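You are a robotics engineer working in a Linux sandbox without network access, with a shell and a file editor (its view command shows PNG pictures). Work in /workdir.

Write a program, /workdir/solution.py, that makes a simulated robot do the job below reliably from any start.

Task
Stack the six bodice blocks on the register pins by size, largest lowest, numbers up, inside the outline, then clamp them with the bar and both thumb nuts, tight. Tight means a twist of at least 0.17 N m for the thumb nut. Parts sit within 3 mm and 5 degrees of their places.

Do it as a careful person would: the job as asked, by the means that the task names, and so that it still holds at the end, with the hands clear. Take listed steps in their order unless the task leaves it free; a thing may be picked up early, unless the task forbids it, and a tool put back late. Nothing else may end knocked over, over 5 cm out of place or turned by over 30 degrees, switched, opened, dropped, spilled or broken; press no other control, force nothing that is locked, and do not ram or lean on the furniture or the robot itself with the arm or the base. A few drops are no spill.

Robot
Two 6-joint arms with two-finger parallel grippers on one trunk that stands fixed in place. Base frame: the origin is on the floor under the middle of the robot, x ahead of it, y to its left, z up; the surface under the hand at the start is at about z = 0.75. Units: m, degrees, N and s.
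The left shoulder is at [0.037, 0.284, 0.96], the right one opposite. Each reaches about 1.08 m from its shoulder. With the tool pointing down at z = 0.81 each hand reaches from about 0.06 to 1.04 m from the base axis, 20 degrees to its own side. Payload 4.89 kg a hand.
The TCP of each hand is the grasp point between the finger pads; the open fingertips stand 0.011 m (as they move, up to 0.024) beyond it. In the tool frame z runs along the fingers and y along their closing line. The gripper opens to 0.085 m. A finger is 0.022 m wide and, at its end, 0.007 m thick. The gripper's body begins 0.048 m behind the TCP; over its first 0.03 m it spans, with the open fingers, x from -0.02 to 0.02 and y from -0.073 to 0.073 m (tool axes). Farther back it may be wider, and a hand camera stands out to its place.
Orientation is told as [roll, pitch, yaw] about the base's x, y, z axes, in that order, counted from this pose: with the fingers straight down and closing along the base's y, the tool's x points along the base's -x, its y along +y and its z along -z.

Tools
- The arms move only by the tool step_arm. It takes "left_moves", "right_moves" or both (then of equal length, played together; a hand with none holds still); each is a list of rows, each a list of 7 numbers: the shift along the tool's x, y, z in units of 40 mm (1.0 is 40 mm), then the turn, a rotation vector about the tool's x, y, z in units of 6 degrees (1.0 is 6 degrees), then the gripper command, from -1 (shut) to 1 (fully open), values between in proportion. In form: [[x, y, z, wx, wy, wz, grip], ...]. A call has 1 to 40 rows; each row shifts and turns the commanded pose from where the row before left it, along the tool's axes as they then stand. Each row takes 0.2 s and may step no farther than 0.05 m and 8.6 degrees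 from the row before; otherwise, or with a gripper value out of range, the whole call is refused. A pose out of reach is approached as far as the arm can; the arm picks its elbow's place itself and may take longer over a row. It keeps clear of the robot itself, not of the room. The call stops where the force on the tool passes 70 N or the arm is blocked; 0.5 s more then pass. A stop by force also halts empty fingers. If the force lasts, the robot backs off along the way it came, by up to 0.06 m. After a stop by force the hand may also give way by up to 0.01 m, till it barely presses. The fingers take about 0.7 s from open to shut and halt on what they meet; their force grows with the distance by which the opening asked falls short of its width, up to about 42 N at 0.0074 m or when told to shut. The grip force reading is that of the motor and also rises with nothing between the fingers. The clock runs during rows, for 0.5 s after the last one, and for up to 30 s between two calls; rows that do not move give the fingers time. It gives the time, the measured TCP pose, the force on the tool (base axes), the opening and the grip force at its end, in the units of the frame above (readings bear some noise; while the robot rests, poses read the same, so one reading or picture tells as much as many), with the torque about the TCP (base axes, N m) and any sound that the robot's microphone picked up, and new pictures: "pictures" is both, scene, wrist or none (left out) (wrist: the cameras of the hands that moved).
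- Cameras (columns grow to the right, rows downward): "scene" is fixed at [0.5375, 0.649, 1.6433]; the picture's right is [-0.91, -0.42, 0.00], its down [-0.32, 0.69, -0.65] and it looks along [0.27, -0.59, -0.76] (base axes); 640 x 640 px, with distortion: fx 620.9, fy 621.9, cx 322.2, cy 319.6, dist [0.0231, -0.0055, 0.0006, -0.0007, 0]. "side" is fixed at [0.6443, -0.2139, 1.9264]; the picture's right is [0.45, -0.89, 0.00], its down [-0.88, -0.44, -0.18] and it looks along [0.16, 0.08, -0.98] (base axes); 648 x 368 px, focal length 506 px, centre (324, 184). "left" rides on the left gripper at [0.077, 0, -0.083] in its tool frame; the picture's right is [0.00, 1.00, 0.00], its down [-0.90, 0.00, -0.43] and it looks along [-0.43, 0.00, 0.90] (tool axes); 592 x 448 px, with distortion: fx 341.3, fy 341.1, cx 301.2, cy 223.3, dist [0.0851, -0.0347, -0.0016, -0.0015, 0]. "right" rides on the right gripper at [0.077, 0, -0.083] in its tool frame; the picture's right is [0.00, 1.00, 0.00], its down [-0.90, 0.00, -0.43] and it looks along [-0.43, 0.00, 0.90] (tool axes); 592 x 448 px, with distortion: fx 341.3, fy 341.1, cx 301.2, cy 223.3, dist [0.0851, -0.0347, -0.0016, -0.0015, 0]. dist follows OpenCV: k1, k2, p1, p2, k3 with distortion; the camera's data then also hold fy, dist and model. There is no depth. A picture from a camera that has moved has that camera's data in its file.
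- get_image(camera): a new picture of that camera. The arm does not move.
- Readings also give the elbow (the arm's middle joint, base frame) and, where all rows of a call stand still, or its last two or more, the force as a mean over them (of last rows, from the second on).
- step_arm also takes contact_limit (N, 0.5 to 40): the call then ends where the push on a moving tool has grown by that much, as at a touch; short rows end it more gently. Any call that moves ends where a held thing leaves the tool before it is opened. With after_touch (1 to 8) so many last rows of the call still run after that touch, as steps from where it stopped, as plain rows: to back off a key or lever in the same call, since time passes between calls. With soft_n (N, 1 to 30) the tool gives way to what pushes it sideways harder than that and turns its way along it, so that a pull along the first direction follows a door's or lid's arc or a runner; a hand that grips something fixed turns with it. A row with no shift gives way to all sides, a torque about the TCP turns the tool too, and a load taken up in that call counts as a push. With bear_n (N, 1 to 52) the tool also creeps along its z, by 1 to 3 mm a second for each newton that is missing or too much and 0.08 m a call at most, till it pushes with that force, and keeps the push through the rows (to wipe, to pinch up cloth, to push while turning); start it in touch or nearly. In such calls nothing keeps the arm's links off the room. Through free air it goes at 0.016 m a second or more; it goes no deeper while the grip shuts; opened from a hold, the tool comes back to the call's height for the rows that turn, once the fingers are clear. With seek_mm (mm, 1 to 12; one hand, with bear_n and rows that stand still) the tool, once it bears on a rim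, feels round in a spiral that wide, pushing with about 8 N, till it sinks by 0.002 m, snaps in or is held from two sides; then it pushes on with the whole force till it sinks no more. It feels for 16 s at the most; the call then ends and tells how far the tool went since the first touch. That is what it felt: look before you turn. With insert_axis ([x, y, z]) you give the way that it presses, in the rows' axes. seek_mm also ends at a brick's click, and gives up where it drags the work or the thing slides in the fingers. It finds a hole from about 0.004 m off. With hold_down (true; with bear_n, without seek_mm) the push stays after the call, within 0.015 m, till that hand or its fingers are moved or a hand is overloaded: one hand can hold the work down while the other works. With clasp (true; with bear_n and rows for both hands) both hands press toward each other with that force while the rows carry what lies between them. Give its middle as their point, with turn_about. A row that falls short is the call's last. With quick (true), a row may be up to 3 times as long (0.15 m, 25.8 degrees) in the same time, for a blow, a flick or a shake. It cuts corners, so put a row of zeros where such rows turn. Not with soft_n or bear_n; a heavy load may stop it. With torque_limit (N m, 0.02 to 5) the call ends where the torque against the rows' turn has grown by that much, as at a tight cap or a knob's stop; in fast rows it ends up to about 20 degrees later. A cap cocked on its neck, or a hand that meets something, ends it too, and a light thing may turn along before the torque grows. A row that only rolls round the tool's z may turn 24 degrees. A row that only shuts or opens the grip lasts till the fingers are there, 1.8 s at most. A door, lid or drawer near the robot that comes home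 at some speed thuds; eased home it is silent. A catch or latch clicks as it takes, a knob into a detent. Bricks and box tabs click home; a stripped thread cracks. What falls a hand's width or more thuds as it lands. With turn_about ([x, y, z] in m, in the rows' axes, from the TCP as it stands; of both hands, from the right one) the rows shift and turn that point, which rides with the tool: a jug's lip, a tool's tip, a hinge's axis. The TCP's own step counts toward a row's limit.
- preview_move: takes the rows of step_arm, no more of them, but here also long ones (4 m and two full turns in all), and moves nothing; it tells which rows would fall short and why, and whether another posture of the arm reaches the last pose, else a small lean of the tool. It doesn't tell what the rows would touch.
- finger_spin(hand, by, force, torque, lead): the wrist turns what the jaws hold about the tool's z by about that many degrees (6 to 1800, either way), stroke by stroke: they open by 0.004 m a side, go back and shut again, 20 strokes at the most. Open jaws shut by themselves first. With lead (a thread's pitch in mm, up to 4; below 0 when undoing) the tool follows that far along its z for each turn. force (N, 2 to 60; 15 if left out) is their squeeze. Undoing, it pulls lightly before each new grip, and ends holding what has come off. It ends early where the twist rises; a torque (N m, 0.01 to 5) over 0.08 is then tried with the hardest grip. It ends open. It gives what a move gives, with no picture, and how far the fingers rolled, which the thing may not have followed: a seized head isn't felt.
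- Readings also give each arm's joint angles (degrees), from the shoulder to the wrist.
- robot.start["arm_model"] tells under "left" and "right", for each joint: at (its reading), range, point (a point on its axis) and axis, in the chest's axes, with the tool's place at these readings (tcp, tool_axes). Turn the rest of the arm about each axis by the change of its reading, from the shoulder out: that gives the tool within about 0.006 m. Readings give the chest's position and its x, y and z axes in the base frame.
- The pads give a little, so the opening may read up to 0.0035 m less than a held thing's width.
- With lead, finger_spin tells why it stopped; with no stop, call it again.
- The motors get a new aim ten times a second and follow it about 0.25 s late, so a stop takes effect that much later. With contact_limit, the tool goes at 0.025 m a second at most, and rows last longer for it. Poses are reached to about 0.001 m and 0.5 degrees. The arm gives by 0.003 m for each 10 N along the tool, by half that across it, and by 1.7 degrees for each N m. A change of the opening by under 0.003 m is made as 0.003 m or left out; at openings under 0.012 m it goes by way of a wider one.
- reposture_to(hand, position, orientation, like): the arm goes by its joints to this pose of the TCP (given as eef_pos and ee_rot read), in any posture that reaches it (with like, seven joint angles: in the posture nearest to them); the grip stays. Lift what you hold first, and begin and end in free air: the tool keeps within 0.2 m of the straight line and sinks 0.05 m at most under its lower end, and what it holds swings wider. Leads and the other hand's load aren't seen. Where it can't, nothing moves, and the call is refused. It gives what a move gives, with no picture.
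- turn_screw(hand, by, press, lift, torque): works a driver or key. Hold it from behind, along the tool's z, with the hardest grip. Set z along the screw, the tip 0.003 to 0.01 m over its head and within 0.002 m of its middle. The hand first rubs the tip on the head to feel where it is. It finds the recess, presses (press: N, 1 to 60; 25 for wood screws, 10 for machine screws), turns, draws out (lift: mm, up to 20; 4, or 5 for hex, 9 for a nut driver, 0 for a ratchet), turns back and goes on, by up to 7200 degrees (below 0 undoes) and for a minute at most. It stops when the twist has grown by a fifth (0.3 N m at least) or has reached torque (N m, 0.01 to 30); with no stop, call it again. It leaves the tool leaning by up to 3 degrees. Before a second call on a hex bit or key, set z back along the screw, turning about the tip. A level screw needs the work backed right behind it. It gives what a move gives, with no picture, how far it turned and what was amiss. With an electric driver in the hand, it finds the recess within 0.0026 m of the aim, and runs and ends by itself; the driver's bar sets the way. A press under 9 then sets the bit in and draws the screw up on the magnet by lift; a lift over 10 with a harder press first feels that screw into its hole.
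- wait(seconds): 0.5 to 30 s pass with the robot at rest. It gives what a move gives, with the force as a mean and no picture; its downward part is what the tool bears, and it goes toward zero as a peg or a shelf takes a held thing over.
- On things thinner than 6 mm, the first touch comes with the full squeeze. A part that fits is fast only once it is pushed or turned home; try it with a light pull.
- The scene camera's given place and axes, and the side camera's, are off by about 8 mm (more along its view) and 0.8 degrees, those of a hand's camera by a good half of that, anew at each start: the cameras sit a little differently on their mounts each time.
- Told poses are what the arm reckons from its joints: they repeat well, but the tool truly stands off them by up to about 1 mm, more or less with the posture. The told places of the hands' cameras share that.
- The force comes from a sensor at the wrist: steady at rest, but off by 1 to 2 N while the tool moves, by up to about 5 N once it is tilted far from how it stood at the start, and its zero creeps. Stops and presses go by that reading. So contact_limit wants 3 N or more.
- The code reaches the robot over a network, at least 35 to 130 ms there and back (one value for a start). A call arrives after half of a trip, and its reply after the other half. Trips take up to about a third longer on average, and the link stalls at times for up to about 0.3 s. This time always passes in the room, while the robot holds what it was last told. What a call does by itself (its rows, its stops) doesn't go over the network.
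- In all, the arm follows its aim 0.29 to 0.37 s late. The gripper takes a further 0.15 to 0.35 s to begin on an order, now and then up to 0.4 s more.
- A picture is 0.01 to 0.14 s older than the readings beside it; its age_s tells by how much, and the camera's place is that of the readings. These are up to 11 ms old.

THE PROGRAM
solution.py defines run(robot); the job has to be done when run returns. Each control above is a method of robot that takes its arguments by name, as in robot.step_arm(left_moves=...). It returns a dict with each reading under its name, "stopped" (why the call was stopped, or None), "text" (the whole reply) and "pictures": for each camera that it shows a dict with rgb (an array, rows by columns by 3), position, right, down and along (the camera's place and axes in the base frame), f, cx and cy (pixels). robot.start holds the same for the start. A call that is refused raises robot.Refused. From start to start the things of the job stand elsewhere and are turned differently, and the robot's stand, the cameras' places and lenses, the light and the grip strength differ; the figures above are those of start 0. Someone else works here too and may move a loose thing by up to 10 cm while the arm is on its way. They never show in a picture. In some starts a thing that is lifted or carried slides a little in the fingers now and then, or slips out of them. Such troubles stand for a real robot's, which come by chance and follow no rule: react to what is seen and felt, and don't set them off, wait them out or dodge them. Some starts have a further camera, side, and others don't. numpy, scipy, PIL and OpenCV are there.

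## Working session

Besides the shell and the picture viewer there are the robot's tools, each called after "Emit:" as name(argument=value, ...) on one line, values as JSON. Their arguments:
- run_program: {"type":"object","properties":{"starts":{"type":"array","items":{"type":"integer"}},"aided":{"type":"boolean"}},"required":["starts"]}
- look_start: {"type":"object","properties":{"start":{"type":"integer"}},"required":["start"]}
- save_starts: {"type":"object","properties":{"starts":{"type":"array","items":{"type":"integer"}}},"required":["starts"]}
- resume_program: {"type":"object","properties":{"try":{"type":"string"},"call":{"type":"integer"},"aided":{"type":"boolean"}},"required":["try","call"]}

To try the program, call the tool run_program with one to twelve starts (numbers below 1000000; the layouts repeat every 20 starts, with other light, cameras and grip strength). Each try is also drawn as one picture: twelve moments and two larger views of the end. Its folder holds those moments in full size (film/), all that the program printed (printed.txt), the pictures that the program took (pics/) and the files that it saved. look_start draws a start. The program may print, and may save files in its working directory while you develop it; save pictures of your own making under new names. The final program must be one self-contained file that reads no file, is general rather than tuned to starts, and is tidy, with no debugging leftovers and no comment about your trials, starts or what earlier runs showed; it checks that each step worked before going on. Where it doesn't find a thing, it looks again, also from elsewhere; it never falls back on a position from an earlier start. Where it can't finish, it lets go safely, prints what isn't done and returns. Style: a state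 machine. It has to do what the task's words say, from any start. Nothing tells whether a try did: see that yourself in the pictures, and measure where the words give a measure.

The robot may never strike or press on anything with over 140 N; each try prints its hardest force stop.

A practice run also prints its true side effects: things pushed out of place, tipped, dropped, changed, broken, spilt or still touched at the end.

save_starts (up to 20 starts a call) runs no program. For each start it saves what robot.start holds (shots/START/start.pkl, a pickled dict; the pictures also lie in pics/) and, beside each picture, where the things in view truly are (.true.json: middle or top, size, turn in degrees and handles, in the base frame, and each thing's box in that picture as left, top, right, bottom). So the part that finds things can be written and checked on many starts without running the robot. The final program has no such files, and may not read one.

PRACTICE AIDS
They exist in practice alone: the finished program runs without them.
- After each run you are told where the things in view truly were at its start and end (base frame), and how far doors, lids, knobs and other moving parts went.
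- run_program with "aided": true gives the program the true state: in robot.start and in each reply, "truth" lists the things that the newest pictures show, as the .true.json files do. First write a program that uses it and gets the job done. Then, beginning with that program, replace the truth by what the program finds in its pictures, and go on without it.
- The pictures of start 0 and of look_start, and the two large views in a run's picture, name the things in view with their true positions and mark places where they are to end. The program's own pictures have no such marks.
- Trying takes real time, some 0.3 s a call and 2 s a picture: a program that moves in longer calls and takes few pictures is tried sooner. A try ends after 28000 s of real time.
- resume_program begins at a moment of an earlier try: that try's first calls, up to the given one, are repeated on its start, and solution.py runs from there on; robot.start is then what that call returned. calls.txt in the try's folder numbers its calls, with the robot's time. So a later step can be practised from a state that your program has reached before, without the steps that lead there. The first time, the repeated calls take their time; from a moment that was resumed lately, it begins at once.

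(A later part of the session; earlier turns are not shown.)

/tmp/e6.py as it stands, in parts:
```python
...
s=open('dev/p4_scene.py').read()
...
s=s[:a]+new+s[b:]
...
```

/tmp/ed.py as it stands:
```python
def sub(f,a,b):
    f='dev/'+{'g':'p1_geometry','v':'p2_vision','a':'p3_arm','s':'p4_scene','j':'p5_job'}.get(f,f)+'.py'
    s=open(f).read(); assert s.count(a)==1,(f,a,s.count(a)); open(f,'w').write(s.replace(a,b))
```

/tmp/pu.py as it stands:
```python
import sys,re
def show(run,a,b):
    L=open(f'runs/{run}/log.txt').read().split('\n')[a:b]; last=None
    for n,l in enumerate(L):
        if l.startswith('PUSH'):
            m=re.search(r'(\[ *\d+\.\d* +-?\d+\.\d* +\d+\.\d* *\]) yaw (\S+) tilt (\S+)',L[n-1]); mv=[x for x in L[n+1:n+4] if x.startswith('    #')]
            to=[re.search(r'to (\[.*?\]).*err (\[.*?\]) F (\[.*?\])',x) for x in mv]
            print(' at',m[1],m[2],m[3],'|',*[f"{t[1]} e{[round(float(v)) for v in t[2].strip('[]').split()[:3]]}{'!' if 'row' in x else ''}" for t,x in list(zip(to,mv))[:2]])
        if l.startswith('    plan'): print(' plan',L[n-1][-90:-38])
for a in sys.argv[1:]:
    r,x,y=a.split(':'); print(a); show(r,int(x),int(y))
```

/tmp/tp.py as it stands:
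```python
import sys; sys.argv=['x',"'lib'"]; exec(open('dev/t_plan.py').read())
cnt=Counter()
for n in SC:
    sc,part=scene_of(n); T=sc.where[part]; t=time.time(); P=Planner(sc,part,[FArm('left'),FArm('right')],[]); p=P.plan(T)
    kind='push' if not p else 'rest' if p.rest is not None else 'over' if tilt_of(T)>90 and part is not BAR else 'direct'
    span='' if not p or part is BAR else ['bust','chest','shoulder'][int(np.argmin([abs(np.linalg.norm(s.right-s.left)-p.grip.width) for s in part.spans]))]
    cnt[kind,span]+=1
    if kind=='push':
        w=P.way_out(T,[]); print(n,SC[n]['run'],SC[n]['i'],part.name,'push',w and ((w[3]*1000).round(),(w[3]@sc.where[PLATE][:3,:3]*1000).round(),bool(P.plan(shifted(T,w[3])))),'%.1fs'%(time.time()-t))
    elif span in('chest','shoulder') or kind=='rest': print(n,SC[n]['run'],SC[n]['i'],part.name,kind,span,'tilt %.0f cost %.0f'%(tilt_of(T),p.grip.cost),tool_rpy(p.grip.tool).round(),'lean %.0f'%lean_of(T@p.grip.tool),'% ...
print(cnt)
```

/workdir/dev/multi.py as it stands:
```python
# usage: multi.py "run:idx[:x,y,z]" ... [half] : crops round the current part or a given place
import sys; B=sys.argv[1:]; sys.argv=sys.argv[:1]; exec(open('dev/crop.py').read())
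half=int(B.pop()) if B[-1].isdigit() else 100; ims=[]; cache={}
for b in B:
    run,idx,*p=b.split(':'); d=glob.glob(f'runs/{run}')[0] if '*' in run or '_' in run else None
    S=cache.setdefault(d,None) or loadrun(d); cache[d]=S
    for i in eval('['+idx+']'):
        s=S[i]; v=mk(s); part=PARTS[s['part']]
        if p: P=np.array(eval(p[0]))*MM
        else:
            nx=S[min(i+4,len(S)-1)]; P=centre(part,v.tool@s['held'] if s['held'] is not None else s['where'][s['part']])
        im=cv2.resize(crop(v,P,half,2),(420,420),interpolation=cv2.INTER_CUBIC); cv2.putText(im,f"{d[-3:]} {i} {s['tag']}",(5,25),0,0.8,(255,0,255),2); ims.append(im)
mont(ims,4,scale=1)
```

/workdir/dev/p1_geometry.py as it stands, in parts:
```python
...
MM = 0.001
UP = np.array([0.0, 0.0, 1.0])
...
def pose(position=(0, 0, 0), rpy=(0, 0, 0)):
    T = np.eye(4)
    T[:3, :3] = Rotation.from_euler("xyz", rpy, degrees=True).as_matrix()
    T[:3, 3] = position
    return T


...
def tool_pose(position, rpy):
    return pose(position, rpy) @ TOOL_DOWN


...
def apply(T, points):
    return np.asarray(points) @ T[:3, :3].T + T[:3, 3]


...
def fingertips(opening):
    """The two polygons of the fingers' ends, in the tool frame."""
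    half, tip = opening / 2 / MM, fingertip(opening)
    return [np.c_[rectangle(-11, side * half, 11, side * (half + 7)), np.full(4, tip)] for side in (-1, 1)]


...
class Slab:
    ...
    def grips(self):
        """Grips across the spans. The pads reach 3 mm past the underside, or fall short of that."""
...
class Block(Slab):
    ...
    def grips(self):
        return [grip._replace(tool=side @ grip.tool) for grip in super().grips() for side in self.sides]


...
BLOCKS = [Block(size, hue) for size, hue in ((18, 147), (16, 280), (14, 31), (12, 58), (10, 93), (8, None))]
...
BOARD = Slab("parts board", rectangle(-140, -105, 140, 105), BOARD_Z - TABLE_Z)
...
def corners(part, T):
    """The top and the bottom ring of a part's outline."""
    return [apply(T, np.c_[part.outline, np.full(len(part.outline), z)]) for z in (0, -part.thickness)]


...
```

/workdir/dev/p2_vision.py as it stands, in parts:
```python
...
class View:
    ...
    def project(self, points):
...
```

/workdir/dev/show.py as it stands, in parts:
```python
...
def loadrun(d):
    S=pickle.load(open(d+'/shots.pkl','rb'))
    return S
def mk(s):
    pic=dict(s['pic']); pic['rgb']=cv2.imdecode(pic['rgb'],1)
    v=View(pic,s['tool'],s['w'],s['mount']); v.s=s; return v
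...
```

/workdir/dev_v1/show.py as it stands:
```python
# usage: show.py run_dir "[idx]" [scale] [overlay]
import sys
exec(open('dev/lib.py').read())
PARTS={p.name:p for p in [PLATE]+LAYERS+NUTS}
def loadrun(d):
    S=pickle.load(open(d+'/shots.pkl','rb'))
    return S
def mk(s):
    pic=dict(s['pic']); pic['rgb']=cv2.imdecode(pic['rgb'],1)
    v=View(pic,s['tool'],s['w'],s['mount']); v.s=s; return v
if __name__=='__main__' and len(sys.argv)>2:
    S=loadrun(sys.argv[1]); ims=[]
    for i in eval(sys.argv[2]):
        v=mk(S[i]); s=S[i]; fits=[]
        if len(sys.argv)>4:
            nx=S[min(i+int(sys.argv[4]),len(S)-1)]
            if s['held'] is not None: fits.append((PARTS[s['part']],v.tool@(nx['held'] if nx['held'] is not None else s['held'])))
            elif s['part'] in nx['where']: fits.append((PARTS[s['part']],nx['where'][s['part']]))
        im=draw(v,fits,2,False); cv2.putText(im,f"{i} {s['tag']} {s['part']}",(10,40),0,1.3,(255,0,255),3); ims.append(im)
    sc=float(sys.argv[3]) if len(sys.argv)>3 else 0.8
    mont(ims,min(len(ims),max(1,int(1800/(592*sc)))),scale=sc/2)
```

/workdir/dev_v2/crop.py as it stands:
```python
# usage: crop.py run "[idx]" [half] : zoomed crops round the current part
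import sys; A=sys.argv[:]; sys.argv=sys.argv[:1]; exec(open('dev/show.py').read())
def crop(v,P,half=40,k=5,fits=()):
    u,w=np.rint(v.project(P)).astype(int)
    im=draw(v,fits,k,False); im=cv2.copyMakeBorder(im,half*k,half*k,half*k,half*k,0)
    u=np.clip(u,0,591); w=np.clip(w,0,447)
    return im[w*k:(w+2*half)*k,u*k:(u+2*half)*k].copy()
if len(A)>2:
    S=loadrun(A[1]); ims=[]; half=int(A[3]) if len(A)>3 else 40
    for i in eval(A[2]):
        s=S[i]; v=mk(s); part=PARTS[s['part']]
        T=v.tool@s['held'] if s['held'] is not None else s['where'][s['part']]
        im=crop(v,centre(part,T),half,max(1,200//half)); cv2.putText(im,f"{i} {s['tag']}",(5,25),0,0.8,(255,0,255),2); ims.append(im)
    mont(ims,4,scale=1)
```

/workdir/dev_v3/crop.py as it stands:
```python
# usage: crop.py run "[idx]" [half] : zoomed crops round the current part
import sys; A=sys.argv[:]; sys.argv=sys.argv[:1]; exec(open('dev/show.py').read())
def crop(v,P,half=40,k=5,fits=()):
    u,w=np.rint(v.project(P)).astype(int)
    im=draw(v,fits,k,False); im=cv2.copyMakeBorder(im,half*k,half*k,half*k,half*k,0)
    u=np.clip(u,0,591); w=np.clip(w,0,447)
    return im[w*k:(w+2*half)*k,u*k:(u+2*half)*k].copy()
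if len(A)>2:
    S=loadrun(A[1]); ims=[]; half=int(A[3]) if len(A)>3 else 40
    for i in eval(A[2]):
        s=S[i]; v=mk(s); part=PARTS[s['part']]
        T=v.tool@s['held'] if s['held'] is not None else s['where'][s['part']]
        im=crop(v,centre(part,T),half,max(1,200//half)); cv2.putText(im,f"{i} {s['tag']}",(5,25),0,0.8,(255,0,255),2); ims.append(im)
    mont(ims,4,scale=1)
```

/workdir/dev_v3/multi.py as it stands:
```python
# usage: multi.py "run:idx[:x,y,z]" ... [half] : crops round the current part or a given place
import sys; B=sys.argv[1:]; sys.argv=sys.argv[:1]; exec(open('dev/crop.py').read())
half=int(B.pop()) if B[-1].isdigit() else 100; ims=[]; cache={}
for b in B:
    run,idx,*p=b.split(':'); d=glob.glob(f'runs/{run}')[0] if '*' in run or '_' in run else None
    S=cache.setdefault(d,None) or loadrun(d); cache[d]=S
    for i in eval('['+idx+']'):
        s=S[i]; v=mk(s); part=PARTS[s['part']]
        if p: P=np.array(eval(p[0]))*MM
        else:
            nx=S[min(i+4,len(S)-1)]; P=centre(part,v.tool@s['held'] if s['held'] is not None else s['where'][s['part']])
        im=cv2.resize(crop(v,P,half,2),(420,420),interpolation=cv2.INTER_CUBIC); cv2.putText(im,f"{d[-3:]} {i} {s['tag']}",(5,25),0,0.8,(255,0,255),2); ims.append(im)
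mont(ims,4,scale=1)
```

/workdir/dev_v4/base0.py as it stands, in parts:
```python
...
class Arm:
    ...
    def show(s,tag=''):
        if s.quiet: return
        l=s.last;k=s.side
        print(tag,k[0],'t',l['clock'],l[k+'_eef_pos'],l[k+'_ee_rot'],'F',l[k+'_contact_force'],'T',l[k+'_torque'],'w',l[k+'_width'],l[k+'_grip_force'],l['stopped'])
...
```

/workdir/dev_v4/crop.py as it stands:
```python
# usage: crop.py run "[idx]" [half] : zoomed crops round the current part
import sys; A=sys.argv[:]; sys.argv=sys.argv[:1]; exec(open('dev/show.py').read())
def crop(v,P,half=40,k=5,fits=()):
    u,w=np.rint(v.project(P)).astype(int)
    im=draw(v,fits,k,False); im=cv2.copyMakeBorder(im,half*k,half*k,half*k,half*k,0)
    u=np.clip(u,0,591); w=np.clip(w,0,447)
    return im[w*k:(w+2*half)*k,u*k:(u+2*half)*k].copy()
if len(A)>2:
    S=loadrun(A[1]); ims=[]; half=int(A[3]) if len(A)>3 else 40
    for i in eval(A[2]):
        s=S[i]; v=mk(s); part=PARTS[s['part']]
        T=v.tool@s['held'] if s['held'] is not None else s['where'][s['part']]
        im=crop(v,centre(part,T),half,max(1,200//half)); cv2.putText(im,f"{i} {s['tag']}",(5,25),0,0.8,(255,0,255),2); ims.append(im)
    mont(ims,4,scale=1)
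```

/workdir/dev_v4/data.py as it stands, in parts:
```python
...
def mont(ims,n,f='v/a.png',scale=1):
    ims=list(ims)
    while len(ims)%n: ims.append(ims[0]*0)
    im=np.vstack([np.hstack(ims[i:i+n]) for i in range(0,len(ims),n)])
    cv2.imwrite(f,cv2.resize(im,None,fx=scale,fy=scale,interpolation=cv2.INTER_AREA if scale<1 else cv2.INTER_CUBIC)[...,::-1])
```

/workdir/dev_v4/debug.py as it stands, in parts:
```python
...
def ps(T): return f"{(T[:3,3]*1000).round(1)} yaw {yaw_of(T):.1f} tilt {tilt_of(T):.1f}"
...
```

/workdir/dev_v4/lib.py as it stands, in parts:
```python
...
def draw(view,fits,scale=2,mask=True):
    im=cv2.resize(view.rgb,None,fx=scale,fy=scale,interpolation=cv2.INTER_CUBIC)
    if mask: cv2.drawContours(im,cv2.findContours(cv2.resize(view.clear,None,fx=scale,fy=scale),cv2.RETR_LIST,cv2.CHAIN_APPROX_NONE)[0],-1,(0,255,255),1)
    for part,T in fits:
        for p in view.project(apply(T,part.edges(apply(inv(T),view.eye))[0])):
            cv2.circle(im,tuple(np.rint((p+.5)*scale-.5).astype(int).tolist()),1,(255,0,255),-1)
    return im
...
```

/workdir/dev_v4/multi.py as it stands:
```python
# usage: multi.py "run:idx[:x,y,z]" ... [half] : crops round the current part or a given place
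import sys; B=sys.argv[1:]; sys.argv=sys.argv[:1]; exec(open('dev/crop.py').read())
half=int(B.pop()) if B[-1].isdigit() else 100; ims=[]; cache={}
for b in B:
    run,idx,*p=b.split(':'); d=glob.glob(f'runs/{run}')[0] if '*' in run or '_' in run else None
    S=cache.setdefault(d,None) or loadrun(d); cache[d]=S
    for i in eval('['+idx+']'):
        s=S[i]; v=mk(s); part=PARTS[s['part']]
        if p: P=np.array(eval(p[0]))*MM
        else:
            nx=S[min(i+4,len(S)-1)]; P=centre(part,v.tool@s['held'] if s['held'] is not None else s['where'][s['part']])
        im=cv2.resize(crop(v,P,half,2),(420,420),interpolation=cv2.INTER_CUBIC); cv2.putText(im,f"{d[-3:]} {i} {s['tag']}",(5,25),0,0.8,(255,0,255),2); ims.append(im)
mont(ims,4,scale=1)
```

```bash
cd /workdir && cut -c1-200 runs/032_start203/log.txt | head -50; grep -n "FIND block 12 #268" runs/031_start217/log.txt; python3 dev/resume.py runs/031_start217 98 "block 12"
```

```text
FIND block 18 #0 t157
    plan left rpy [ 27.   9. 164.] grip [   0.    0. -107.] [17.3 64.7 14.4] joints [  2.  77.  62. 159.   1.] rest [712.8 378.8 773. ] yaw -93.8 tilt 0.0 cpu 12.0
    cpu 12.0
PICK block 18 #4 t165
    fit block 18 [3, 4] sup 0.84 h 0.87 w 0.82 vis 0.84 [740.4 211.7 766.2] yaw -91.5 tilt 29.4 d [-0.1 -0.2 -0.2 -1.5 -0.7  0.2]
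    #10 l t193 to [804.5 202.9 789. ] el 78 err [-0.1  0.1  0.4 -0.1  0.2 -0. ] F [1.0, 0.5, 1.0] w 0.0424 g 0.1 5 
    #12 l t196 to [804.5 202.9 809. ] el 77 err [ 0.   0.2  0.3 -0.1  0.2 -0. ] F [1.1, 0.0, -0.5] w 0.0312 g 33.8 12 
SET_DOWN block 18 #14 t199
    #17 l t208 to [776.2 356.9 775.8] el 83 err [-0.  -0.2 12.7 -0.3  0.   0.2] F [-0.5, -0.8, 0.4] w 0.0312 g 33.1 4 row 15 (left hand): the force on the tool changed by as much as 
    #19 l t211 to [776.3 356.8 803.5] el 83 err [-0.3 -0.2  0.   0.   0.   0. ] F [-0.3, -0.8, 0.0] w 0.0428 g 0.1  
FIND block 18 #21 t213
    plan left rpy [-0. -0. -3.] grip [ 0.  0. 90.] [10.2 18.   9.9] joints [  7.  93.  90. -11.   1.] rest False cpu 0.1
PICK block 18 #25 t225
    fit block 18 [8, 9] sup 0.85 h 0.89 w 0.80 vis 1.00 [712.5 378.4 771.9] yaw -93.4 tilt 0.6 d [-0.1 -0.  -0.4  0.4 -0.5  0. ]
    #31 l t236 to [729.8 367.1 782. ] el 94 err [ 0.4 -0.2 -0.2 -0.1  0.3  0.1] F [-0.1, -0.9, 0.9] w 0.0739 g 0.0 5 
    #33 l t240 to [729.8 367.1 802. ] el 93 err [ 0.2 -0.6 -0.1  0.   0.2  0. ] F [0.0, -0.5, -0.4] w 0.06 g 33.6 12 
ALIGN block 18 #35 t243
    best_fit block 18 [11] sup 0.85 h 0.64 w 0.85 vis 0.85 [740.3 214.4 876.8] yaw -88.8 tilt 0.3 d [ 0.1 -0.2  0.5 -0.2  0.2 -0.2]
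    fit block 18 [11] sup 0.86 h 0.65 w 0.86 vis 0.85 [740.2 214.4 876.7] yaw -88.8 tilt 0.2 d [ 0.1 -0.2  0.5 -0.1  0.2 -0.2]
    fit register plate [10, 11] sup 0.90 h 0.88 w 0.85 vis 0.66 [722.3 144.4 765.6] yaw -88.7 tilt 0.0 d [-0.   0.4  0.2  0.  -0.  -0. ]
    best_fit block 18 [12] sup 0.85 h 0.76 w 0.85 vis 0.85 [721.8 144.4 831.6] yaw -88.7 tilt 0.4 d [ 0.  -0.1 -0.2  0.  -0.2  0.1]
    fit block 18 [12] sup 0.84 h 0.63 w 0.84 vis 0.85 [721.8 144.5 831.9] yaw -88.8 tilt 0.5 d [ 0.1  0.   0.1 -0.1  0.1 -0. ]
    fit register plate [10, 11, 12] sup 0.90 h 0.89 w 0.85 vis 0.66 [722.3 144.4 765.5] yaw -88.7 tilt 0.0 d [-0. -0. -0.  0. -0.  0.]
INSERT block 18 #39 t252
    #40 l t253 to [740.8 134.5 838.6] el 77 err [-0.4 -0.3  0.2  0.3 -0.1 -0.2] F [0.1, -0.2, 0.2] w 0.06 g 33.8  
    #41 l t256 to [740.8 134.5 829.6] el 78 err [-0.3 -0.1  0.   0.3  0.  -0.2] F [0.0, -0.5, 0.3] w 0.06 g 34.0 4 
    #42 l t260 to [740.8 134.5 784.6] el 79 err [ 0.1 -0.2  0.5  0.2 -0.1 -0.2] F [-0.5, -0.5, 0.9] w 0.06 g 33.5 16 
    #44 l t262 to [740.8 134.5 799.6] el 79 err [-0.5  0.3 -0.3  0.2 -0.1 -0.2] F [-0.7, -0.7, -0.1] w 0.0735 g 0.0  
CHECK block 18 #46 t265
    fit register plate [13, 14] sup 0.87 h 0.72 w 0.85 vis 1.00 [722.4 144.2 765.2] yaw -88.7 tilt 0.0 d [ 0.1 -0.1 -0.3  0.  -0.  -0. ]
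    best_fit block 18 [13, 14] sup 0.65 h 0.72 w 0.56 vis 1.00 [722.1 144.1 770.9] yaw -88.1 tilt 0.9 d [-0.2 -0.2 -0.3  0.4 -0.8  0.6]
180:FIND block 12 #268 t619
1851 solution.py
```

Emit:
resume_program(try="runs/031_start217", call=268)

```text
start 217: the program ran to its end; ended at 1260 s after 249 calls; force stops 0; side effects: none; picture: runs/033_start217/film.png
truly, at the start (base frame, m): register plate middle [0.677, 0.185, 0.785], turned -92.0 degrees; bodice block middle [0.689, 0.435, 0.77], turned -93.0 degrees; bodice block middle [0.679, 0.05, 0.77], turned -92.0 degrees; bodice block middle [0.687, 0.347, 0.77], turned -89.0 degrees; bodice block middle [0.677, -0.134, 0.77], turned -91.0 degrees; bodice block middle [0.686, 0.532, 0.77], turned -88.0 degrees; bodice block middle [0.676, -0.038, 0.77], turned -87.0 degrees; clamp bar middle [0.581, 0.397, 0.771], turned 0.0 degrees; thumb nut middle [0.559, 0.25, 0.757], turned -127.0 degrees; thumb nut middle [0.533, -0.024, 0.759], turned -57.0 degrees; binding reel middle [0.691, -0.242, 0.786], turned 0.0 degrees; top rail middle [0.588, -0.325, 0.772], turned -90.0 degrees; binding reel middle [0.691, -0.296, 0.786], turned 0.0 degrees; nut parts board middle [0.648, -0.042, 0.758], turned -90.0 degrees; bar parts board middle [0.657, 0.437, 0.758], turned -90.0 degrees; binding reel middle [0.691, -0.35, 0.786], turned 0.0 degrees
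truly, at the end (base frame, m): register plate middle [0.677, 0.185, 0.785], turned -92.0 degrees; bodice block middle [0.684, 0.185, 0.769], turned -93.0 degrees; bodice block middle [0.683, 0.185, 0.775], turned -92.0 degrees; bodice block middle [0.683, 0.186, 0.781], turned -92.0 degrees; bodice block middle [0.6, 0.266, 0.763], turned 83.0 degrees; bodice block middle [0.688, 0.535, 0.77], turned -88.0 degrees; bodice block middle [0.676, -0.038, 0.77], turned -87.0 degrees; clamp bar middle [0.583, 0.4, 0.771], turned 0.0 degrees; thumb nut middle [0.558, 0.245, 0.757], turned -126.0 degrees; thumb nut middle [0.533, -0.024, 0.759], turned -57.0 degrees; end knob middle [0.588, -0.468, 0.769], turned -90.0 degrees; binding reel middle [0.691, -0.458, 0.786], turned 0.0 degrees; top rail middle [0.588, -0.325, 0.772], turned -90.0 degrees; binding reel middle [0.691, -0.404, 0.786], turned 0.0 degrees; bar parts board middle [0.658, 0.44, 0.758], turned -91.0 degrees; binding reel middle [0.691, -0.35, 0.786], turned 0.0 degrees
pick: the fingers met something beside the block 12
pick: the fingers met something beside the block 12
pick: the fingers met something beside the block 12
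pick: the fingers met something beside the block 12
pick: the fingers met something beside the block 12
pick: the fingers met something beside the block 12
pick: the fingers met something beside the block 12
pick: the fingers met something beside the block 12
pick: the fingers met something beside the block 12
pick: the fingers met something beside the block 12
Not done: the block 12 is not in place; the block 10 is not in place; the block 8 is not in place; the clamp bar is not in place; the first thumb nut is not in place; the second thumb nut is not in place; the first thumb nut is not tight; the second thumb nut is not tight
```

```bash
cd /workdir && grep -v "^RECOVER\|cpu [0-9.]*$" runs/033_start217/log.txt | cut -c1-190 | head -70; grep "plan " runs/033_start217/log.txt | cut -c1-120; python3 dev/multi.py 033_start217:0,1,3,4:645,261,762 130
```

```text
FIND block 12 #0 t619
PICK block 12 #6 t633
    fit block 12 [3, 4] sup 0.94 h 0.89 w 0.93 vis 0.77 [645.8 260.7 762.2] yaw 83.6 tilt 157.9 d [ 0.1 -0.2  0.1  0.2  0.1 -0. ]
    #12 l t655 to [705.  264.8 784.8] el 94 err [1.3 1.3 4.2 0.1 0.4 0.2] F [-0.8, 1.2, -0.3] w 0.0384 g 0.5 5 row 7 (left hand): the force on the tool changed by as much as w
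  !! Setback('the fingers met something beside the block 12')
FIND block 12 #14 t658
PUSH block 12 #18 t669
    #22 l t680 to [719.6 292.1 787.2] el 93 err [-0.5 -0.2 -0.2  0.1 -0.2  0.1] F [0.3, -0.1, 0.4] w 0.0 g 22.6 4 
    #23 l t683 to [690.5 281.5 787.2] el 98 err [ 0.1 -0.2 -0.5  0.1 -0.2  0.1] F [0.4, 0.0, 0.3] w 0.0 g 22.0 5 
    #24 l t684 to [693.3 282.5 787.2] el 98 err [ 0.2 -0.7 -0.2  0.1 -0.2  0.1] F [0.3, -0.2, 0.1] w 0.0 g 22.3 5 
FIND block 12 #26 t686
PICK block 12 #30 t695
    fit block 12 [11, 12] sup 0.91 h 0.87 w 0.89 vis 0.79 [645.4 261.8 761.2] yaw 83.0 tilt 158.5 d [-0.1 -0.1 -1.   0.4  0.2 -0.1]
    #36 l t716 to [704.6 265.1 783.9] el 94 err [ 0.5  1.5  5.3 -0.   0.1  0.2] F [-0.5, 1.2, 0.4] w 0.038 g 0.0 5 row 7 (left hand): the force on the tool changed by as much as w
  !! Setback('the fingers met something beside the block 12')
FIND block 12 #38 t719
PUSH block 12 #42 t730
    #46 l t742 to [593.4 305.7 784. ] el 116 err [ 0.2 -0.1 -0.1  0.   0.   0.2] F [0.3, -0.3, 0.3] w 0.0 g 23.0 4 
    #47 l t744 to [620.2 290.2 784. ] el 111 err [-0.5 -0.1 -0.1  0.   0.   0.2] F [-0.3, 0.6, 0.9] w 0.0 g 22.6 5 
    #48 l t746 to [617.6 291.7 784. ] el 111 err [-0.4  0.4 -0.   0.   0.   0.2] F [-0.2, 0.4, 0.2] w 0.0 g 22.7 5 
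FIND block 12 #50 t749
PICK block 12 #54 t757
    fit block 12 [19, 20] sup 0.90 h 0.82 w 0.90 vis 0.79 [647.9 259.7 761.4] yaw 82.4 tilt 157.2 d [-0.9 -0.4 -0.7 -0.   0.5 -0.1]
    #60 l t778 to [708.6 261.7 783. ] el 89 err [ 0.6  1.9  6.4 -0.1  0.2  0.2] F [-0.2, 1.2, -0.5] w 0.0384 g 0.5 5 row 6 (left hand): the force on the tool changed by as much as w
  !! Setback('the fingers met something beside the block 12')
FIND block 12 #62 t781
PUSH block 12 #66 t792
    #70 l t803 to [729.7 255.1 790.5] el 89 err [-0.3  1.2  0.1  0.1 -0.   0.1] F [0.5, 0.4, 0.2] w 0.0 g 22.4 4 
    #71 l t806 to [699.2 260.5 790.5] el 95 err [-0.   0.9 -0.2  0.1 -0.   0.1] F [0.6, -0.3, -0.1] w 0.0 g 22.1 5 
    #72 l t807 to [702.2 259.9 790.5] el 95 err [-0.4  1.1 -0.4  0.1 -0.   0.1] F [0.5, 0.5, -0.2] w 0.0 g 22.7 5 
FIND block 12 #74 t809
PICK block 12 #78 t818
    fit block 12 [27, 28] sup 0.85 h 0.80 w 0.84 vis 0.77 [626.5 265.4 761.2] yaw 83.8 tilt 160.2 d [ 0.3  0.3 -0.3  1.3 -0.2 -0.4]
    #84 l t833 to [685.6 268.7 784.1] el 98 err [ 0.7  1.2  4.3 -0.2  0.5  0.2] F [0.0, 1.0, 0.0] w 0.0384 g 0.2 5 row 6 (left hand): the force on the tool changed by as much as w
  !! Setback('the fingers met something beside the block 12')
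FIND block 12 #86 t836
PUSH block 12 #90 t848
    #94 l t859 to [574.  308.7 784. ] el 119 err [ 0.8  0.1 -0.2  0.2  0.1  0.3] F [0.1, 0.2, -0.1] w 0.0 g 22.7 4 
    #95 l t862 to [600.9 293.2 784. ] el 114 err [ 0.1  1.  -0.1  0.2  0.1  0.3] F [-0.1, 0.0, -0.2] w 0.0 g 22.7 5 
    #96 l t863 to [598.3 294.7 784. ] el 115 err [-0.3  0.4 -0.1  0.2  0.1  0.3] F [0.4, 0.4, -0.2] w 0.0 g 22.9 5 
FIND block 12 #98 t866
PICK block 12 #102 t875
    fit block 12 [35, 36] sup 0.86 h 0.80 w 0.84 vis 0.77 [626.  265.4 761.4] yaw 83.7 tilt 160.1 d [ 0.2  0.3  0.1  1.4 -0.3 -0.4]
    #108 l t897 to [685.  268.9 784.6] el 98 err [ 0.9  1.2  4.  -0.1  0.1  0.3] F [-0.4, 1.0, 0.0] w 0.038 g 0.1 5 row 7 (left hand): the force on the tool changed by as much as w
  !! Setback('the fingers met something beside the block 12')
FIND block 12 #110 t900
PUSH block 12 #114 t911
    #118 l t922 to [707.  272.9 787.2] el 95 err [-0.1 -0.1 -0.   0.3  0.   0.1] F [0.1, 0.0, 0.5] w 0.0 g 23.0 4 
    #119 l t927 to [656.  272.9 787.2] el 104 err [ 0.3  0.  -0.   0.3  0.   0.1] F [0.5, 0.0, -0.1] w 0.0 g 22.4 5 
    #120 l t928 to [659.  272.9 787.2] el 103 err [0.4 0.5 0.3 0.2 0.  0.1] F [0.5, -0.1, 0.1] w 0.0 g 22.7 5 
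FIND block 12 #122 t931
PICK block 12 #126 t939
    fit block 12 [43, 44] sup 0.92 h 0.91 w 0.90 vis 0.79 [583.9 264.1 762.4] yaw 82.2 tilt 157.0 d [-0.1 -0.3 -0.4  0.1  0.4  0.2]
    #132 l t955 to [644.9 265.6 783. ] el 101 err [ 1.2  1.7  5.6  0.1  0.1 -0.2] F [-0.1, 0.8, -0.8] w 0.038 g 0.1 5 row 7 (left hand): the force on the tool changed by as much as w
  !! Setback('the fingers met something beside the block 12')
FIND block 12 #134 t958
PUSH block 12 #138 t969
    #144 r t986 to [530.5 308.7 784. ] el 43 err [ 0.6  0.1  0.1  0.2 -0.1 -0.2] F [-0.8, -0.2, 0.2] w 0.0 g 22.7 4 
    #145 r t989 to [557.4 293.2 784. ] el 42 err [ 0.9  0.3  0.6  0.2 -0.1 -0.2] F [-1.0, 0.7, -0.6] w 0.0 g 22.4 5 
    #146 r t990 to [554.8 294.7 784. ] el 42 err [ 0.1  0.   0.4  0.  -0.1 -0.2] F [0.9, -0.4, 1.2] w 0.0 g 23.0 5 
FIND block 12 #148 t993
PICK block 12 #153 t1006
    fit block 12 [51, 52] sup 0.93 h 0.87 w 0.92 vis 0.81 [587.7 261.9 762.7] yaw 82.8 tilt 156.4 d [-0.4 -0.3 -0.3  0.2  0.  -0.2]
    #159 l t1028 to [648.7 264.3 783.3] el 100 err [ 0.6  2.1  5.5 -0.1  0.3 -0.1] F [0.0, 1.2, -0.4] w 0.0388 g 0.4 5 row 7 (left hand): the force on the tool changed by as much as w
  !! Setback('the fingers met something beside the block 12')
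FIND block 12 #161 t1030
PUSH block 12 #165 t1042
    #169 l t1054 to [613.5 311.5 784. ] el 113 err [-0.5  0.5  0.4 -0.2 -0.2 -0.2] F [-0.1, -0.2, 0.3] w 0.0 g 21.9 4 
    #170 l t1057 to [602.9 282.3 784. ] el 113 err [ 1.1  6.2  1.  -0.2 -0.2 -0.1] F [0.4, -0.2, 0.4] w 0.0 g 21.6 5 row 11 (left hand): the force on the tool changed by as much as 
    #171 l t1058 to [605.  291.3 785. ] el 114 err [ 0.4 -0.  -0.3  0.   0.   0. ] F [0.1, -0.3, 0.2] w 0.0 g 21.5 5 
    plan left rpy [ 21.   4. 156.] grip [180.   4. -72.] [  1.4  59.  -23.3] joints [  6.  94.  70. 149.   1.] rest Fals
    plan left rpy [ 20.   4. 156.] grip [180.   4. -72.] [  1.4  59.  -23.3] joints [  5.  94.  70. 148.   1.] rest Fals
    plan left rpy [ 21.   1. 154.] grip [180.   8. -72.] [  0.9  60.6 -21.9] joints [  5.  90.  72. 147.   1.] rest Fals
    plan left rpy [ 20.   4. 157.] grip [180.   4. -72.] [  1.4  59.  -23.3] joints [  6.  98.  71. 149.   1.] rest Fals
    plan left rpy [ 20.   4. 157.] grip [180.   4. -72.] [  1.4  59.  -23.3] joints [  6.  98.  71. 149.   1.] rest Fals
    plan left rpy [ 21.   1. 153.] grip [180.   8. -72.] [  0.9  60.6 -21.9] joints [  6. 101.  72. 145.   1.] rest Fals
    plan left rpy [ 22.   1. 154.] grip [180.   8. -72.] [  0.9  60.6 -21.9] joints [  6. 100.  71. 146.   1.] rest Fals
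    plan left rpy [ 24.  10. 159.] grip [180.   0. -72.] [  1.9  57.4 -22.6] joints [  8. 109.  65. 148.   1.] rest Fals
    plan left rpy [ 24.  10. 158.] grip [180.   0. -72.] [  1.9  57.4 -20.6] joints [  8. 109.  64. 147.   1.] rest Fals
    plan left rpy [ 18.   8. 158.] grip [180.   0. -72.] [  1.9  57.4 -24.6] joints [  7. 107.  70. 149.   1.] rest Fals
```

View /workdir/v/a.png

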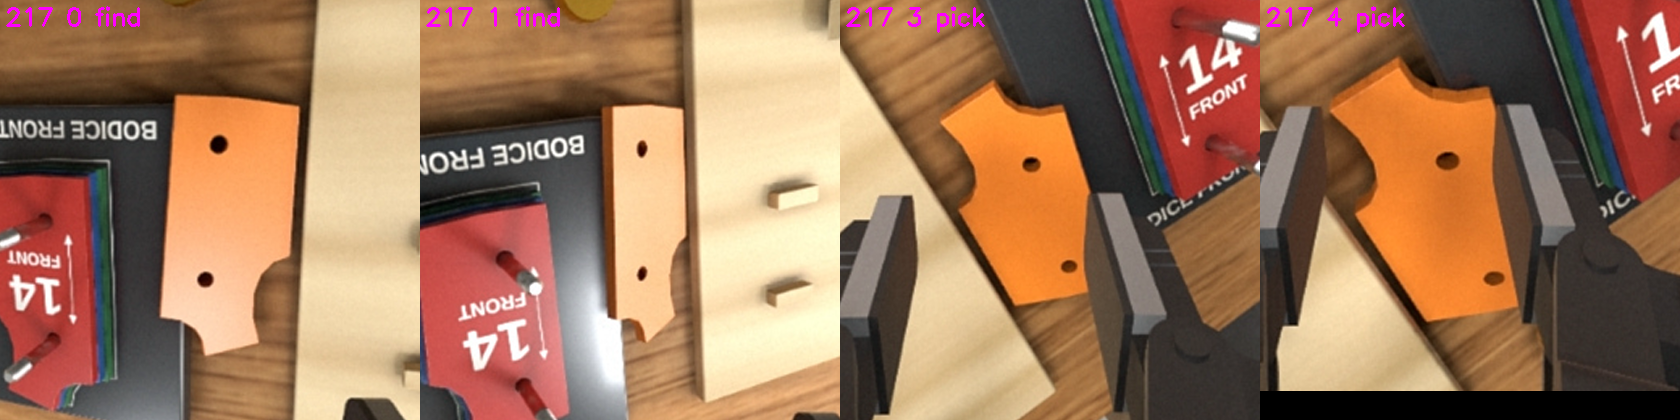

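```bash
cd /workdir && cat > /tmp/t2.py <<'EOF'
import sys; sys.argv=sys.argv[:1]; exec(open('dev/show.py').read())
S=loadrun('runs/033_start217'); s=S[4]; print([ps(b) for b in s['boards']], ps(s['where']['register plate']))
T=tool_pose(np.array([705+1.3,264.8+1.3,784.8+4.2])*MM,(21,4,156))
for tip in fingertips(0.0384): print((apply(T,tip)*1000).round(1))
B=S[5]['where']['block 12']; print(ps(B)); print((corners(BLOCKS[3],B)[0]*1000).round(1))
v=mk(s); im=draw(v,[(BLOCKS[3],B)]+[(BOARD,b) for b in s['boards']],2,False)
for tip in fingertips(0.0384):
    for Q,c in ((T,(0,255,0)),(v.tool,(0,255,255))): cv2.polylines(im,[np.rint(v.project(apply(Q,tip))*2).astype(np.int32)],True,c,1)
mont([im],1,scale=1)
EOF
python3 /tmp/t2.py
```

```text
['[656.9 437.2 758.9] yaw -90.3 tilt 0.0', '[647.9 -41.8 758.9] yaw -90.0 tilt 0.0'] [674.  195.9 765.4] yaw -92.2 tilt 0.0
[[702.1 278.8 760.5]
 [722.1 269.9 762.1]
 [724.9 275.8 759.6]
 [704.9 284.7 758. ]]
[[686.6 246.5 774.3]
 [706.7 237.5 775.8]
 [703.8 231.6 778.3]
 [683.8 240.6 776.8]]
[645.8 260.7 762.2] yaw 83.6 tilt 157.9
[[600.7 249.  767.6]
 [603.1 270.2 759. ]
 [607.4 291.  750.5]
 [664.8 289.9 750.1]
 [666.8 284.  752.4]
 [672.1 279.2 754.3]
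 [680.3 276.5 755.3]
 [691.2 276.3 755.2]
 [702.9 278.9 753.9]
 [707.9 257.  762.7]
 [700.6 256.6 763. ]
 [694.7 253.7 764.3]
 [690.2 247.8 766.8]
 [688.3 240.1 769.9]]
```

View /workdir/v/a.png

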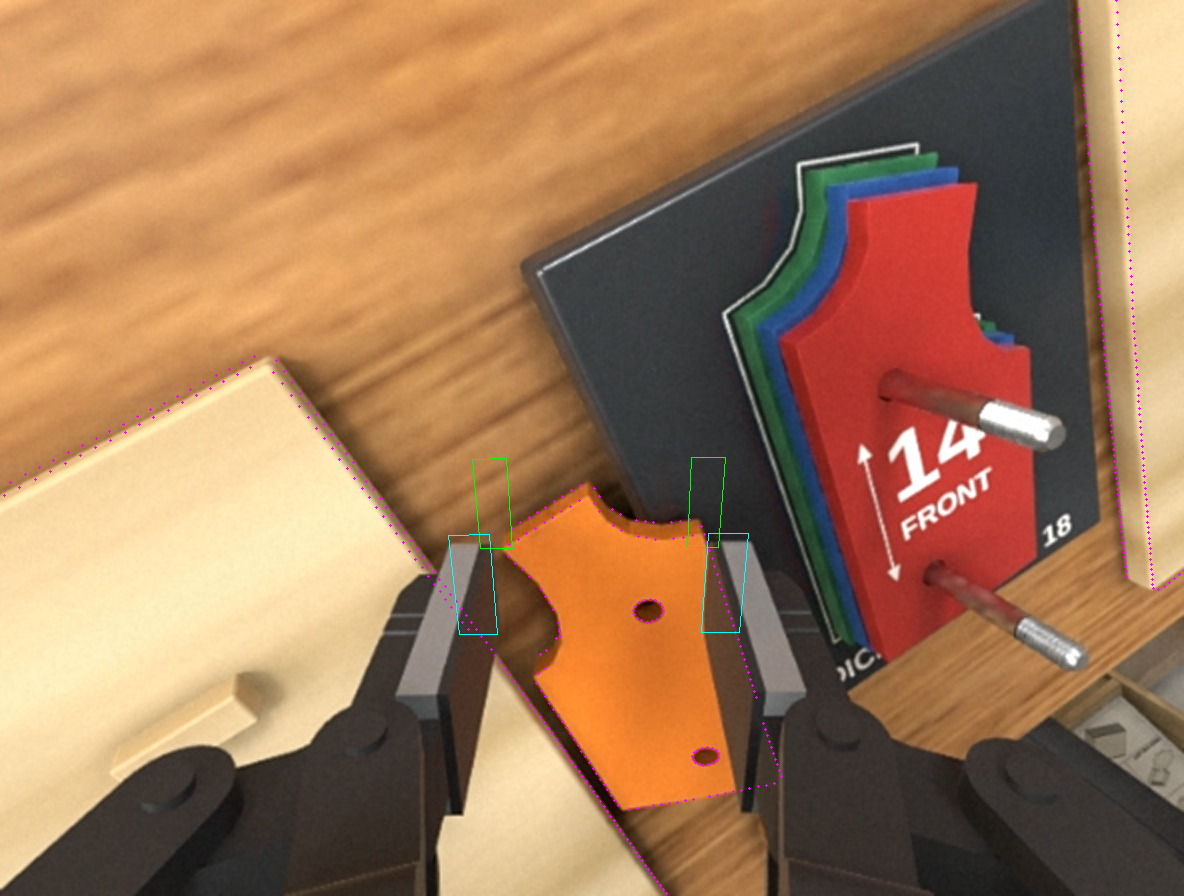

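```bash
cd /workdir && cat > /tmp/e9.py <<'EOF'
exec(open('/tmp/ed.py').read())
sub('g','''        return [grip._replace(tool=side @ grip.tool) for grip in super().grips() for side in self.sides]
''','''        """Each grip from the numbered side has its mirror image from the other one."""
        mirror = pose(-self.thickness * UP) @ np.diag([1, 1, -1, 1])
        for grip in super().grips():
            yield grip
            yield grip._replace(tool=mirror @ grip.tool @ np.diag([1, -1, 1, 1]))
''')
EOF
python3 /tmp/e9.py; python3 /tmp/tp.py | grep "over\|Counter\|block 12 push"; python3 dev/resume.py runs/031_start217 98 "block 12"
```

```text
1 025_start146 61 block 12 over shoulder tilt 173 cost 70 [-180.   -8. -108.] lean 14 0.4s
2 025_start146 76 block 12 over shoulder tilt 173 cost 70 [-180.   -8. -108.] lean 15 0.1s
3 025_start146 91 block 12 over shoulder tilt 173 cost 70 [-180.   -8. -108.] lean 15 0.1s
4 025_start146 136 block 12 over shoulder tilt 173 cost 69 [-180.   -8. -108.] lean 15 0.1s
5 025_start146 181 block 12 over shoulder tilt 173 cost 69 [-180.   -8. -108.] lean 15 0.1s
155 031_start217 98 block 12 over chest tilt 158 cost 46 [180.   0. -90.] lean 22 0.1s
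156 031_start217 101 block 12 over chest tilt 154 cost 42 [-173.    0.   90.] lean 19 0.1s
157 031_start217 116 block 12 over chest tilt 154 cost 42 [-173.    0.   90.] lean 19 0.1s
158 031_start217 137 block 12 over chest tilt 158 cost 61 [180.  -4.  90.] lean 22 0.1s
159 031_start217 146 block 12 over chest tilt 158 cost 61 [180.  -4.  90.] lean 22 0.1s
Counter({('direct', 'bust'): 56, ('rest', 'shoulder'): 30, ('rest', 'chest'): 15, ('push', ''): 14, ('direct', ''): 14, ('direct', 'chest'): 10, ('over', 'bust'): 9, ('over', 'shoulder'): 5, ('over', 'chest'): 5, ('rest', 'bust'): 1})
1855 solution.py
```

Emit:
resume_program(try="runs/031_start217", call=268)

```text
start 217: the program ran to its end; ended at 1195 s after 247 calls; force stops 0; side effects: none; picture: runs/034_start217/film.png
truly, at the start (base frame, m): register plate middle [0.677, 0.185, 0.785], turned -92.0 degrees; bodice block middle [0.689, 0.435, 0.77], turned -93.0 degrees; bodice block middle [0.679, 0.05, 0.77], turned -92.0 degrees; bodice block middle [0.687, 0.347, 0.77], turned -89.0 degrees; bodice block middle [0.677, -0.134, 0.77], turned -91.0 degrees; bodice block middle [0.686, 0.532, 0.77], turned -88.0 degrees; bodice block middle [0.676, -0.038, 0.77], turned -87.0 degrees; clamp bar middle [0.581, 0.397, 0.771], turned 0.0 degrees; thumb nut middle [0.559, 0.25, 0.757], turned -127.0 degrees; thumb nut middle [0.533, -0.024, 0.759], turned -57.0 degrees; binding reel middle [0.691, -0.242, 0.786], turned 0.0 degrees; top rail middle [0.588, -0.325, 0.772], turned -90.0 degrees; binding reel middle [0.691, -0.296, 0.786], turned 0.0 degrees; nut parts board middle [0.648, -0.042, 0.758], turned -90.0 degrees; bar parts board middle [0.657, 0.437, 0.758],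 turned -90.0 degrees; binding reel middle [0.691, -0.35, 0.786], turned 0.0 degrees
truly, at the end (base frame, m): register plate middle [0.677, 0.185, 0.785], turned -92.0 degrees; bodice block middle [0.684, 0.185, 0.769], turned -93.0 degrees; bodice block middle [0.683, 0.185, 0.775], turned -92.0 degrees; bodice block middle [0.683, 0.186, 0.781], turned -92.0 degrees; bodice block middle [0.674, 0.264, 0.763], turned 85.0 degrees; bodice block middle [0.686, 0.532, 0.77], turned -88.0 degrees; bodice block middle [0.676, -0.038, 0.77], turned -87.0 degrees; clamp bar middle [0.581, 0.397, 0.771], turned 0.0 degrees; thumb nut middle [0.559, 0.25, 0.757], turned -127.0 degrees; thumb nut middle [0.533, -0.024, 0.759], turned -57.0 degrees; end knob middle [0.588, -0.468, 0.769], turned -90.0 degrees; binding reel middle [0.691, -0.458, 0.786], turned 0.0 degrees; top rail middle [0.588, -0.325, 0.772], turned -90.0 degrees; bar parts board middle [0.656, 0.436, 0.758], turned -90.0 degrees; binding reel middle [0.691, -0.404, 0.786], turned 0.0 degrees; binding reel middle [0.691, -0.35, 0.786], turned 0.0 degrees
pick: the fingers met something beside the block 12
pick: the fingers met something beside the block 12
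pick: the fingers met something beside the block 12
pick: the fingers met something beside the block 12
pick: the fingers met something beside the block 12
pick: the fingers met something beside the block 12
pick: the fingers missed the block 12
pick: the fingers met something beside the block 12
pick: the fingers met something beside the block 12
Not done: the block 12 is not in place; the block 10 is not in place; the block 8 is not in place; the clamp bar is not in place; the first thumb nut is not in place; the second thumb nut is not in place; the first thumb nut is not tight; the second thumb nut is not tight
```

```bash
cd /workdir; grep -A3 "plan " runs/034_start217/log.txt | grep -v "^PICK\|^--\|cpu [0-9.]*$\|fit" | cut -c1-150; grep "plan " runs/034_start217/log.txt | cut -c1-90;  grep "    fit block" runs/034_start217/log.txt | cut -c1-120; python3 /tmp/pu.py 034_start217:0:400 2>&1 | tail -3
```

```text
    #12 l t651 to [683.5 267.9 782.1] el 98 err [0.6 2.1 4.6 0.1 0.3 0.2] F [-0.8, 0.6, -1.4] w 0.054 g 0.1 5 row 7 (left hand): the force on the tool
    #36 l t706 to [659.5 270.7 783.9] el 102 err [ 0.   1.7  5.1  0.2  0.  -0.1] F [-0.1, 0.5, -0.4] w 0.054 g 0.0 5 row 7 (left hand): the force on t
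    #72 l t797 to [693.4 268.5 782.4] el 92 err [ 1.2  2.2  5.5 -0.1 -0.1  0.3] F [-0.6, -0.2, -1.5] w 0.054 g 0.0 5 row 7 (left hand): the force on t
    #108 l t883 to [703.7 265.7 782.5] el 94 err [0.7 2.1 4.8 0.3 0.1 0.1] F [-0.6, 0.3, -0.8] w 0.054 g 0.0 5 row 7 (left hand): the force on the too
    #144 l t962 to [708.8 267.9 782.4] el 89 err [ 1.1  1.1  4.1  0.3  0.1 -0. ] F [-0.9, 0.8, -0.2] w 0.0544 g 0.2 5 row 7 (left hand): the force on 
    #168 l t1010 to [731.  264.8 782.4] el 88 err [-0.1  0.9  3.8  0.1 -0.  -0.2] F [0.0, -2.1, -1.2] w 0.0536 g 0.1 5 row 6 (left hand): the force on
    #180 l t1033 to [757.6 272.3 782.3] el 74 err [ 0.1  0.6  1.8  0.1  0.  -0.1] F [-0.2, 1.3, -0.4] w 0.0384 g 0.5 5 row 7 (left hand): the force on
    #207 l t1096 to [728.1 265.9 782.2] el 93 err [-0.3  1.7  4.5  0.1 -0.1  0. ] F [0.2, 0.5, -0.2] w 0.0544 g 0.0 5 row 7 (left hand): the force on 
    #243 l t1189 to [700.3 265.9 783.9] el 98 err [-0.3  1.3  3.9  0.3  0.2 -0.1] F [-0.1, 0.6, -0.5] w 0.0544 g 0.0 5 row 7 (left hand): the force on
    plan left rpy [-22.   2.  -7.] grip [180.  -4.  90.] [  2.6  37.2 -21.8] joints [  6. 
    plan left rpy [-21.   2.  -8.] grip [180.  -4.  90.] [  2.6  37.2 -23.8] joints [  7. 
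    plan left rpy [-22.   6.  -9.] grip [180.  -8.  90.] [  2.6  38.8 -22.4] joints [  6. 
    plan left rpy [-23.   2.  -8.] grip [180.  -4.  90.] [  2.6  37.2 -21.8] joints [  6. 
    plan left rpy [-22.   5. -10.] grip [180.  -8.  90.] [  2.6  38.8 -22.4] joints [  6. 
    plan left rpy [-23.   2.  -8.] grip [180.  -4.  90.] [  2.6  37.2 -21.8] joints [  6. 
    plan left rpy [-16.  16.   5.] grip [-173.  -12.   72.] [ 12.9  62.9 -24.7] joints [ 5
    plan left rpy [ 22.   2. 173.] grip [180.   0. -90.] [  2.6  35.7 -21.1] joints [  6. 
    plan left rpy [-24.  -1.  -4.] grip [180.   0.  90.] [  2.6  35.7 -23.1] joints [  7. 
    fit block 12 [3, 4] sup 0.91 h 0.77 w 0.90 vis 1.00 [645.7 261.1 762.2] yaw 83.5 tilt 157.6 d [ 0.   0.1 -0.  -0.1  
    fit block 12 [11, 12] sup 0.87 h 0.78 w 0.85 vis 1.00 [621.8 264.  761.5] yaw 82.3 tilt 158.4 d [ 0.1  0.1 -0.  -0. 
    fit block 12 [22, 23] sup 0.89 h 0.69 w 0.87 vis 1.00 [654.1 261.8 761.8] yaw 83.5 tilt 158.2 d [-0.2 -0.1  0.1 -0.1
    fit block 12 [33, 34] sup 0.88 h 0.73 w 0.84 vis 1.00 [666.  259.1 762.3] yaw 82.2 tilt 156.4 d [ 0.  -0.2  0.2 -0.4
    fit block 12 [44, 45] sup 0.90 h 0.71 w 0.88 vis 1.00 [669.6 262.1 761.5] yaw 82.3 tilt 158.4 d [ 0.  -0.1  0.1  0. 
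    fit block 12 [52, 53] sup 0.91 h 0.75 w 0.90 vis 1.00 [693.3 258.4 762.3] yaw 82.2 tilt 156.7 d [ 0.1 -0.3 -0.4 -0.2
    fit block 12 [57, 58] sup 0.90 h 0.75 w 0.90 vis 0.95 [693.3 258.4 762.1] yaw 82.3 tilt 157.0 d [ 0.1 -0.1 -0.3  0.1
    fit block 12 [65, 66] sup 0.90 h 0.89 w 0.86 vis 1.00 [692.1 259.7 762.3] yaw 82.4 tilt 157.7 d [ 0.6 -0.4 -0.2 -0. 
    fit block 12 [76, 77] sup 0.92 h 0.75 w 0.92 vis 1.00 [664.  256.7 763.5] yaw 85.0 tilt 155.2 d [-0.1 -0.   0.  -0.3
    print(' at',m[1],m[2],m[3],'|',*[f"{t[1]} e{[round(float(v)) for v in t[2].strip('[]').split()[:3]]}{'!' if 'row' in x else ''}" for t,x in list(zip(to,mv))[:2]])
                ~^^^
TypeError: 'NoneType' object is not subscriptable
```

```bash
cd /workdir && cat > /tmp/t2.py <<'EOF'
import sys; sys.argv=sys.argv[:1]; exec(open('dev/show.py').read())
S=loadrun('runs/034_start217'); ims=[]
for i,pos,rpy,w in ((4,[683.5+.6,267.9+2.1,782.1+4.6],(-22,2,-7),0.054),(58,[757.6,272.9,784.1],(-16,16,5),0.0384)):
    s=S[i]; T=tool_pose(np.array(pos)*MM,rpy)
    for tip in fingertips(w): print((apply(T,tip)*1000).round(1).tolist())
    B=S[i+1]['where']['block 12']; print(ps(B))
    v=mk(s); im=draw(v,[(BLOCKS[3],B)]+[(BOARD,b) for b in s['boards']],2,False)
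    for tip in fingertips(w):
        for Q,c in ((T,(0,255,0)),(v.tool,(0,255,255))): cv2.polylines(im,[np.rint(v.project(apply(Q,tip))*2).astype(np.int32)],True,c,1)
    ims.append(im[200:800,200:1000])
mont(ims,2,scale=1)
EOF
python3 /tmp/t2.py; grep -n -A4 "^    #180" runs/034_start217/log.txt | cut -c1-200
```

```text
[[690.8, 236.4, 778.0], [668.9, 239.1, 778.7], [668.2, 232.7, 781.3], [690.1, 230.0, 780.6]]
[[696.2, 286.2, 757.7], [674.3, 288.9, 758.5], [675.0, 295.4, 755.9], [696.9, 292.7, 755.1]]
[645.7 261.1 762.2] yaw 83.5 tilt 157.6
[[765.8, 248.9, 765.5], [744.8, 247.1, 771.6], [745.9, 240.4, 773.4], [766.9, 242.2, 767.3]]
[[759.7, 285.4, 755.3], [738.6, 283.6, 761.4], [737.5, 290.2, 759.5], [758.6, 292.1, 753.5]]
[693.3 258.4 762.1] yaw 82.3 tilt 157.0
88:    #180 l t1033 to [757.6 272.3 782.3] el 74 err [ 0.1  0.6  1.8  0.1  0.  -0.1] F [-0.2, 1.3, -0.4] w 0.0384 g 0.5 5 row 7 (left hand): the force on the tool changed by as much as w
89-  !! Setback('the fingers missed the block 12')
90-RECOVER block 12 #182 t1036
91-FIND block 12 #185 t1040
92-PUSH block 12 #189 t1048
```

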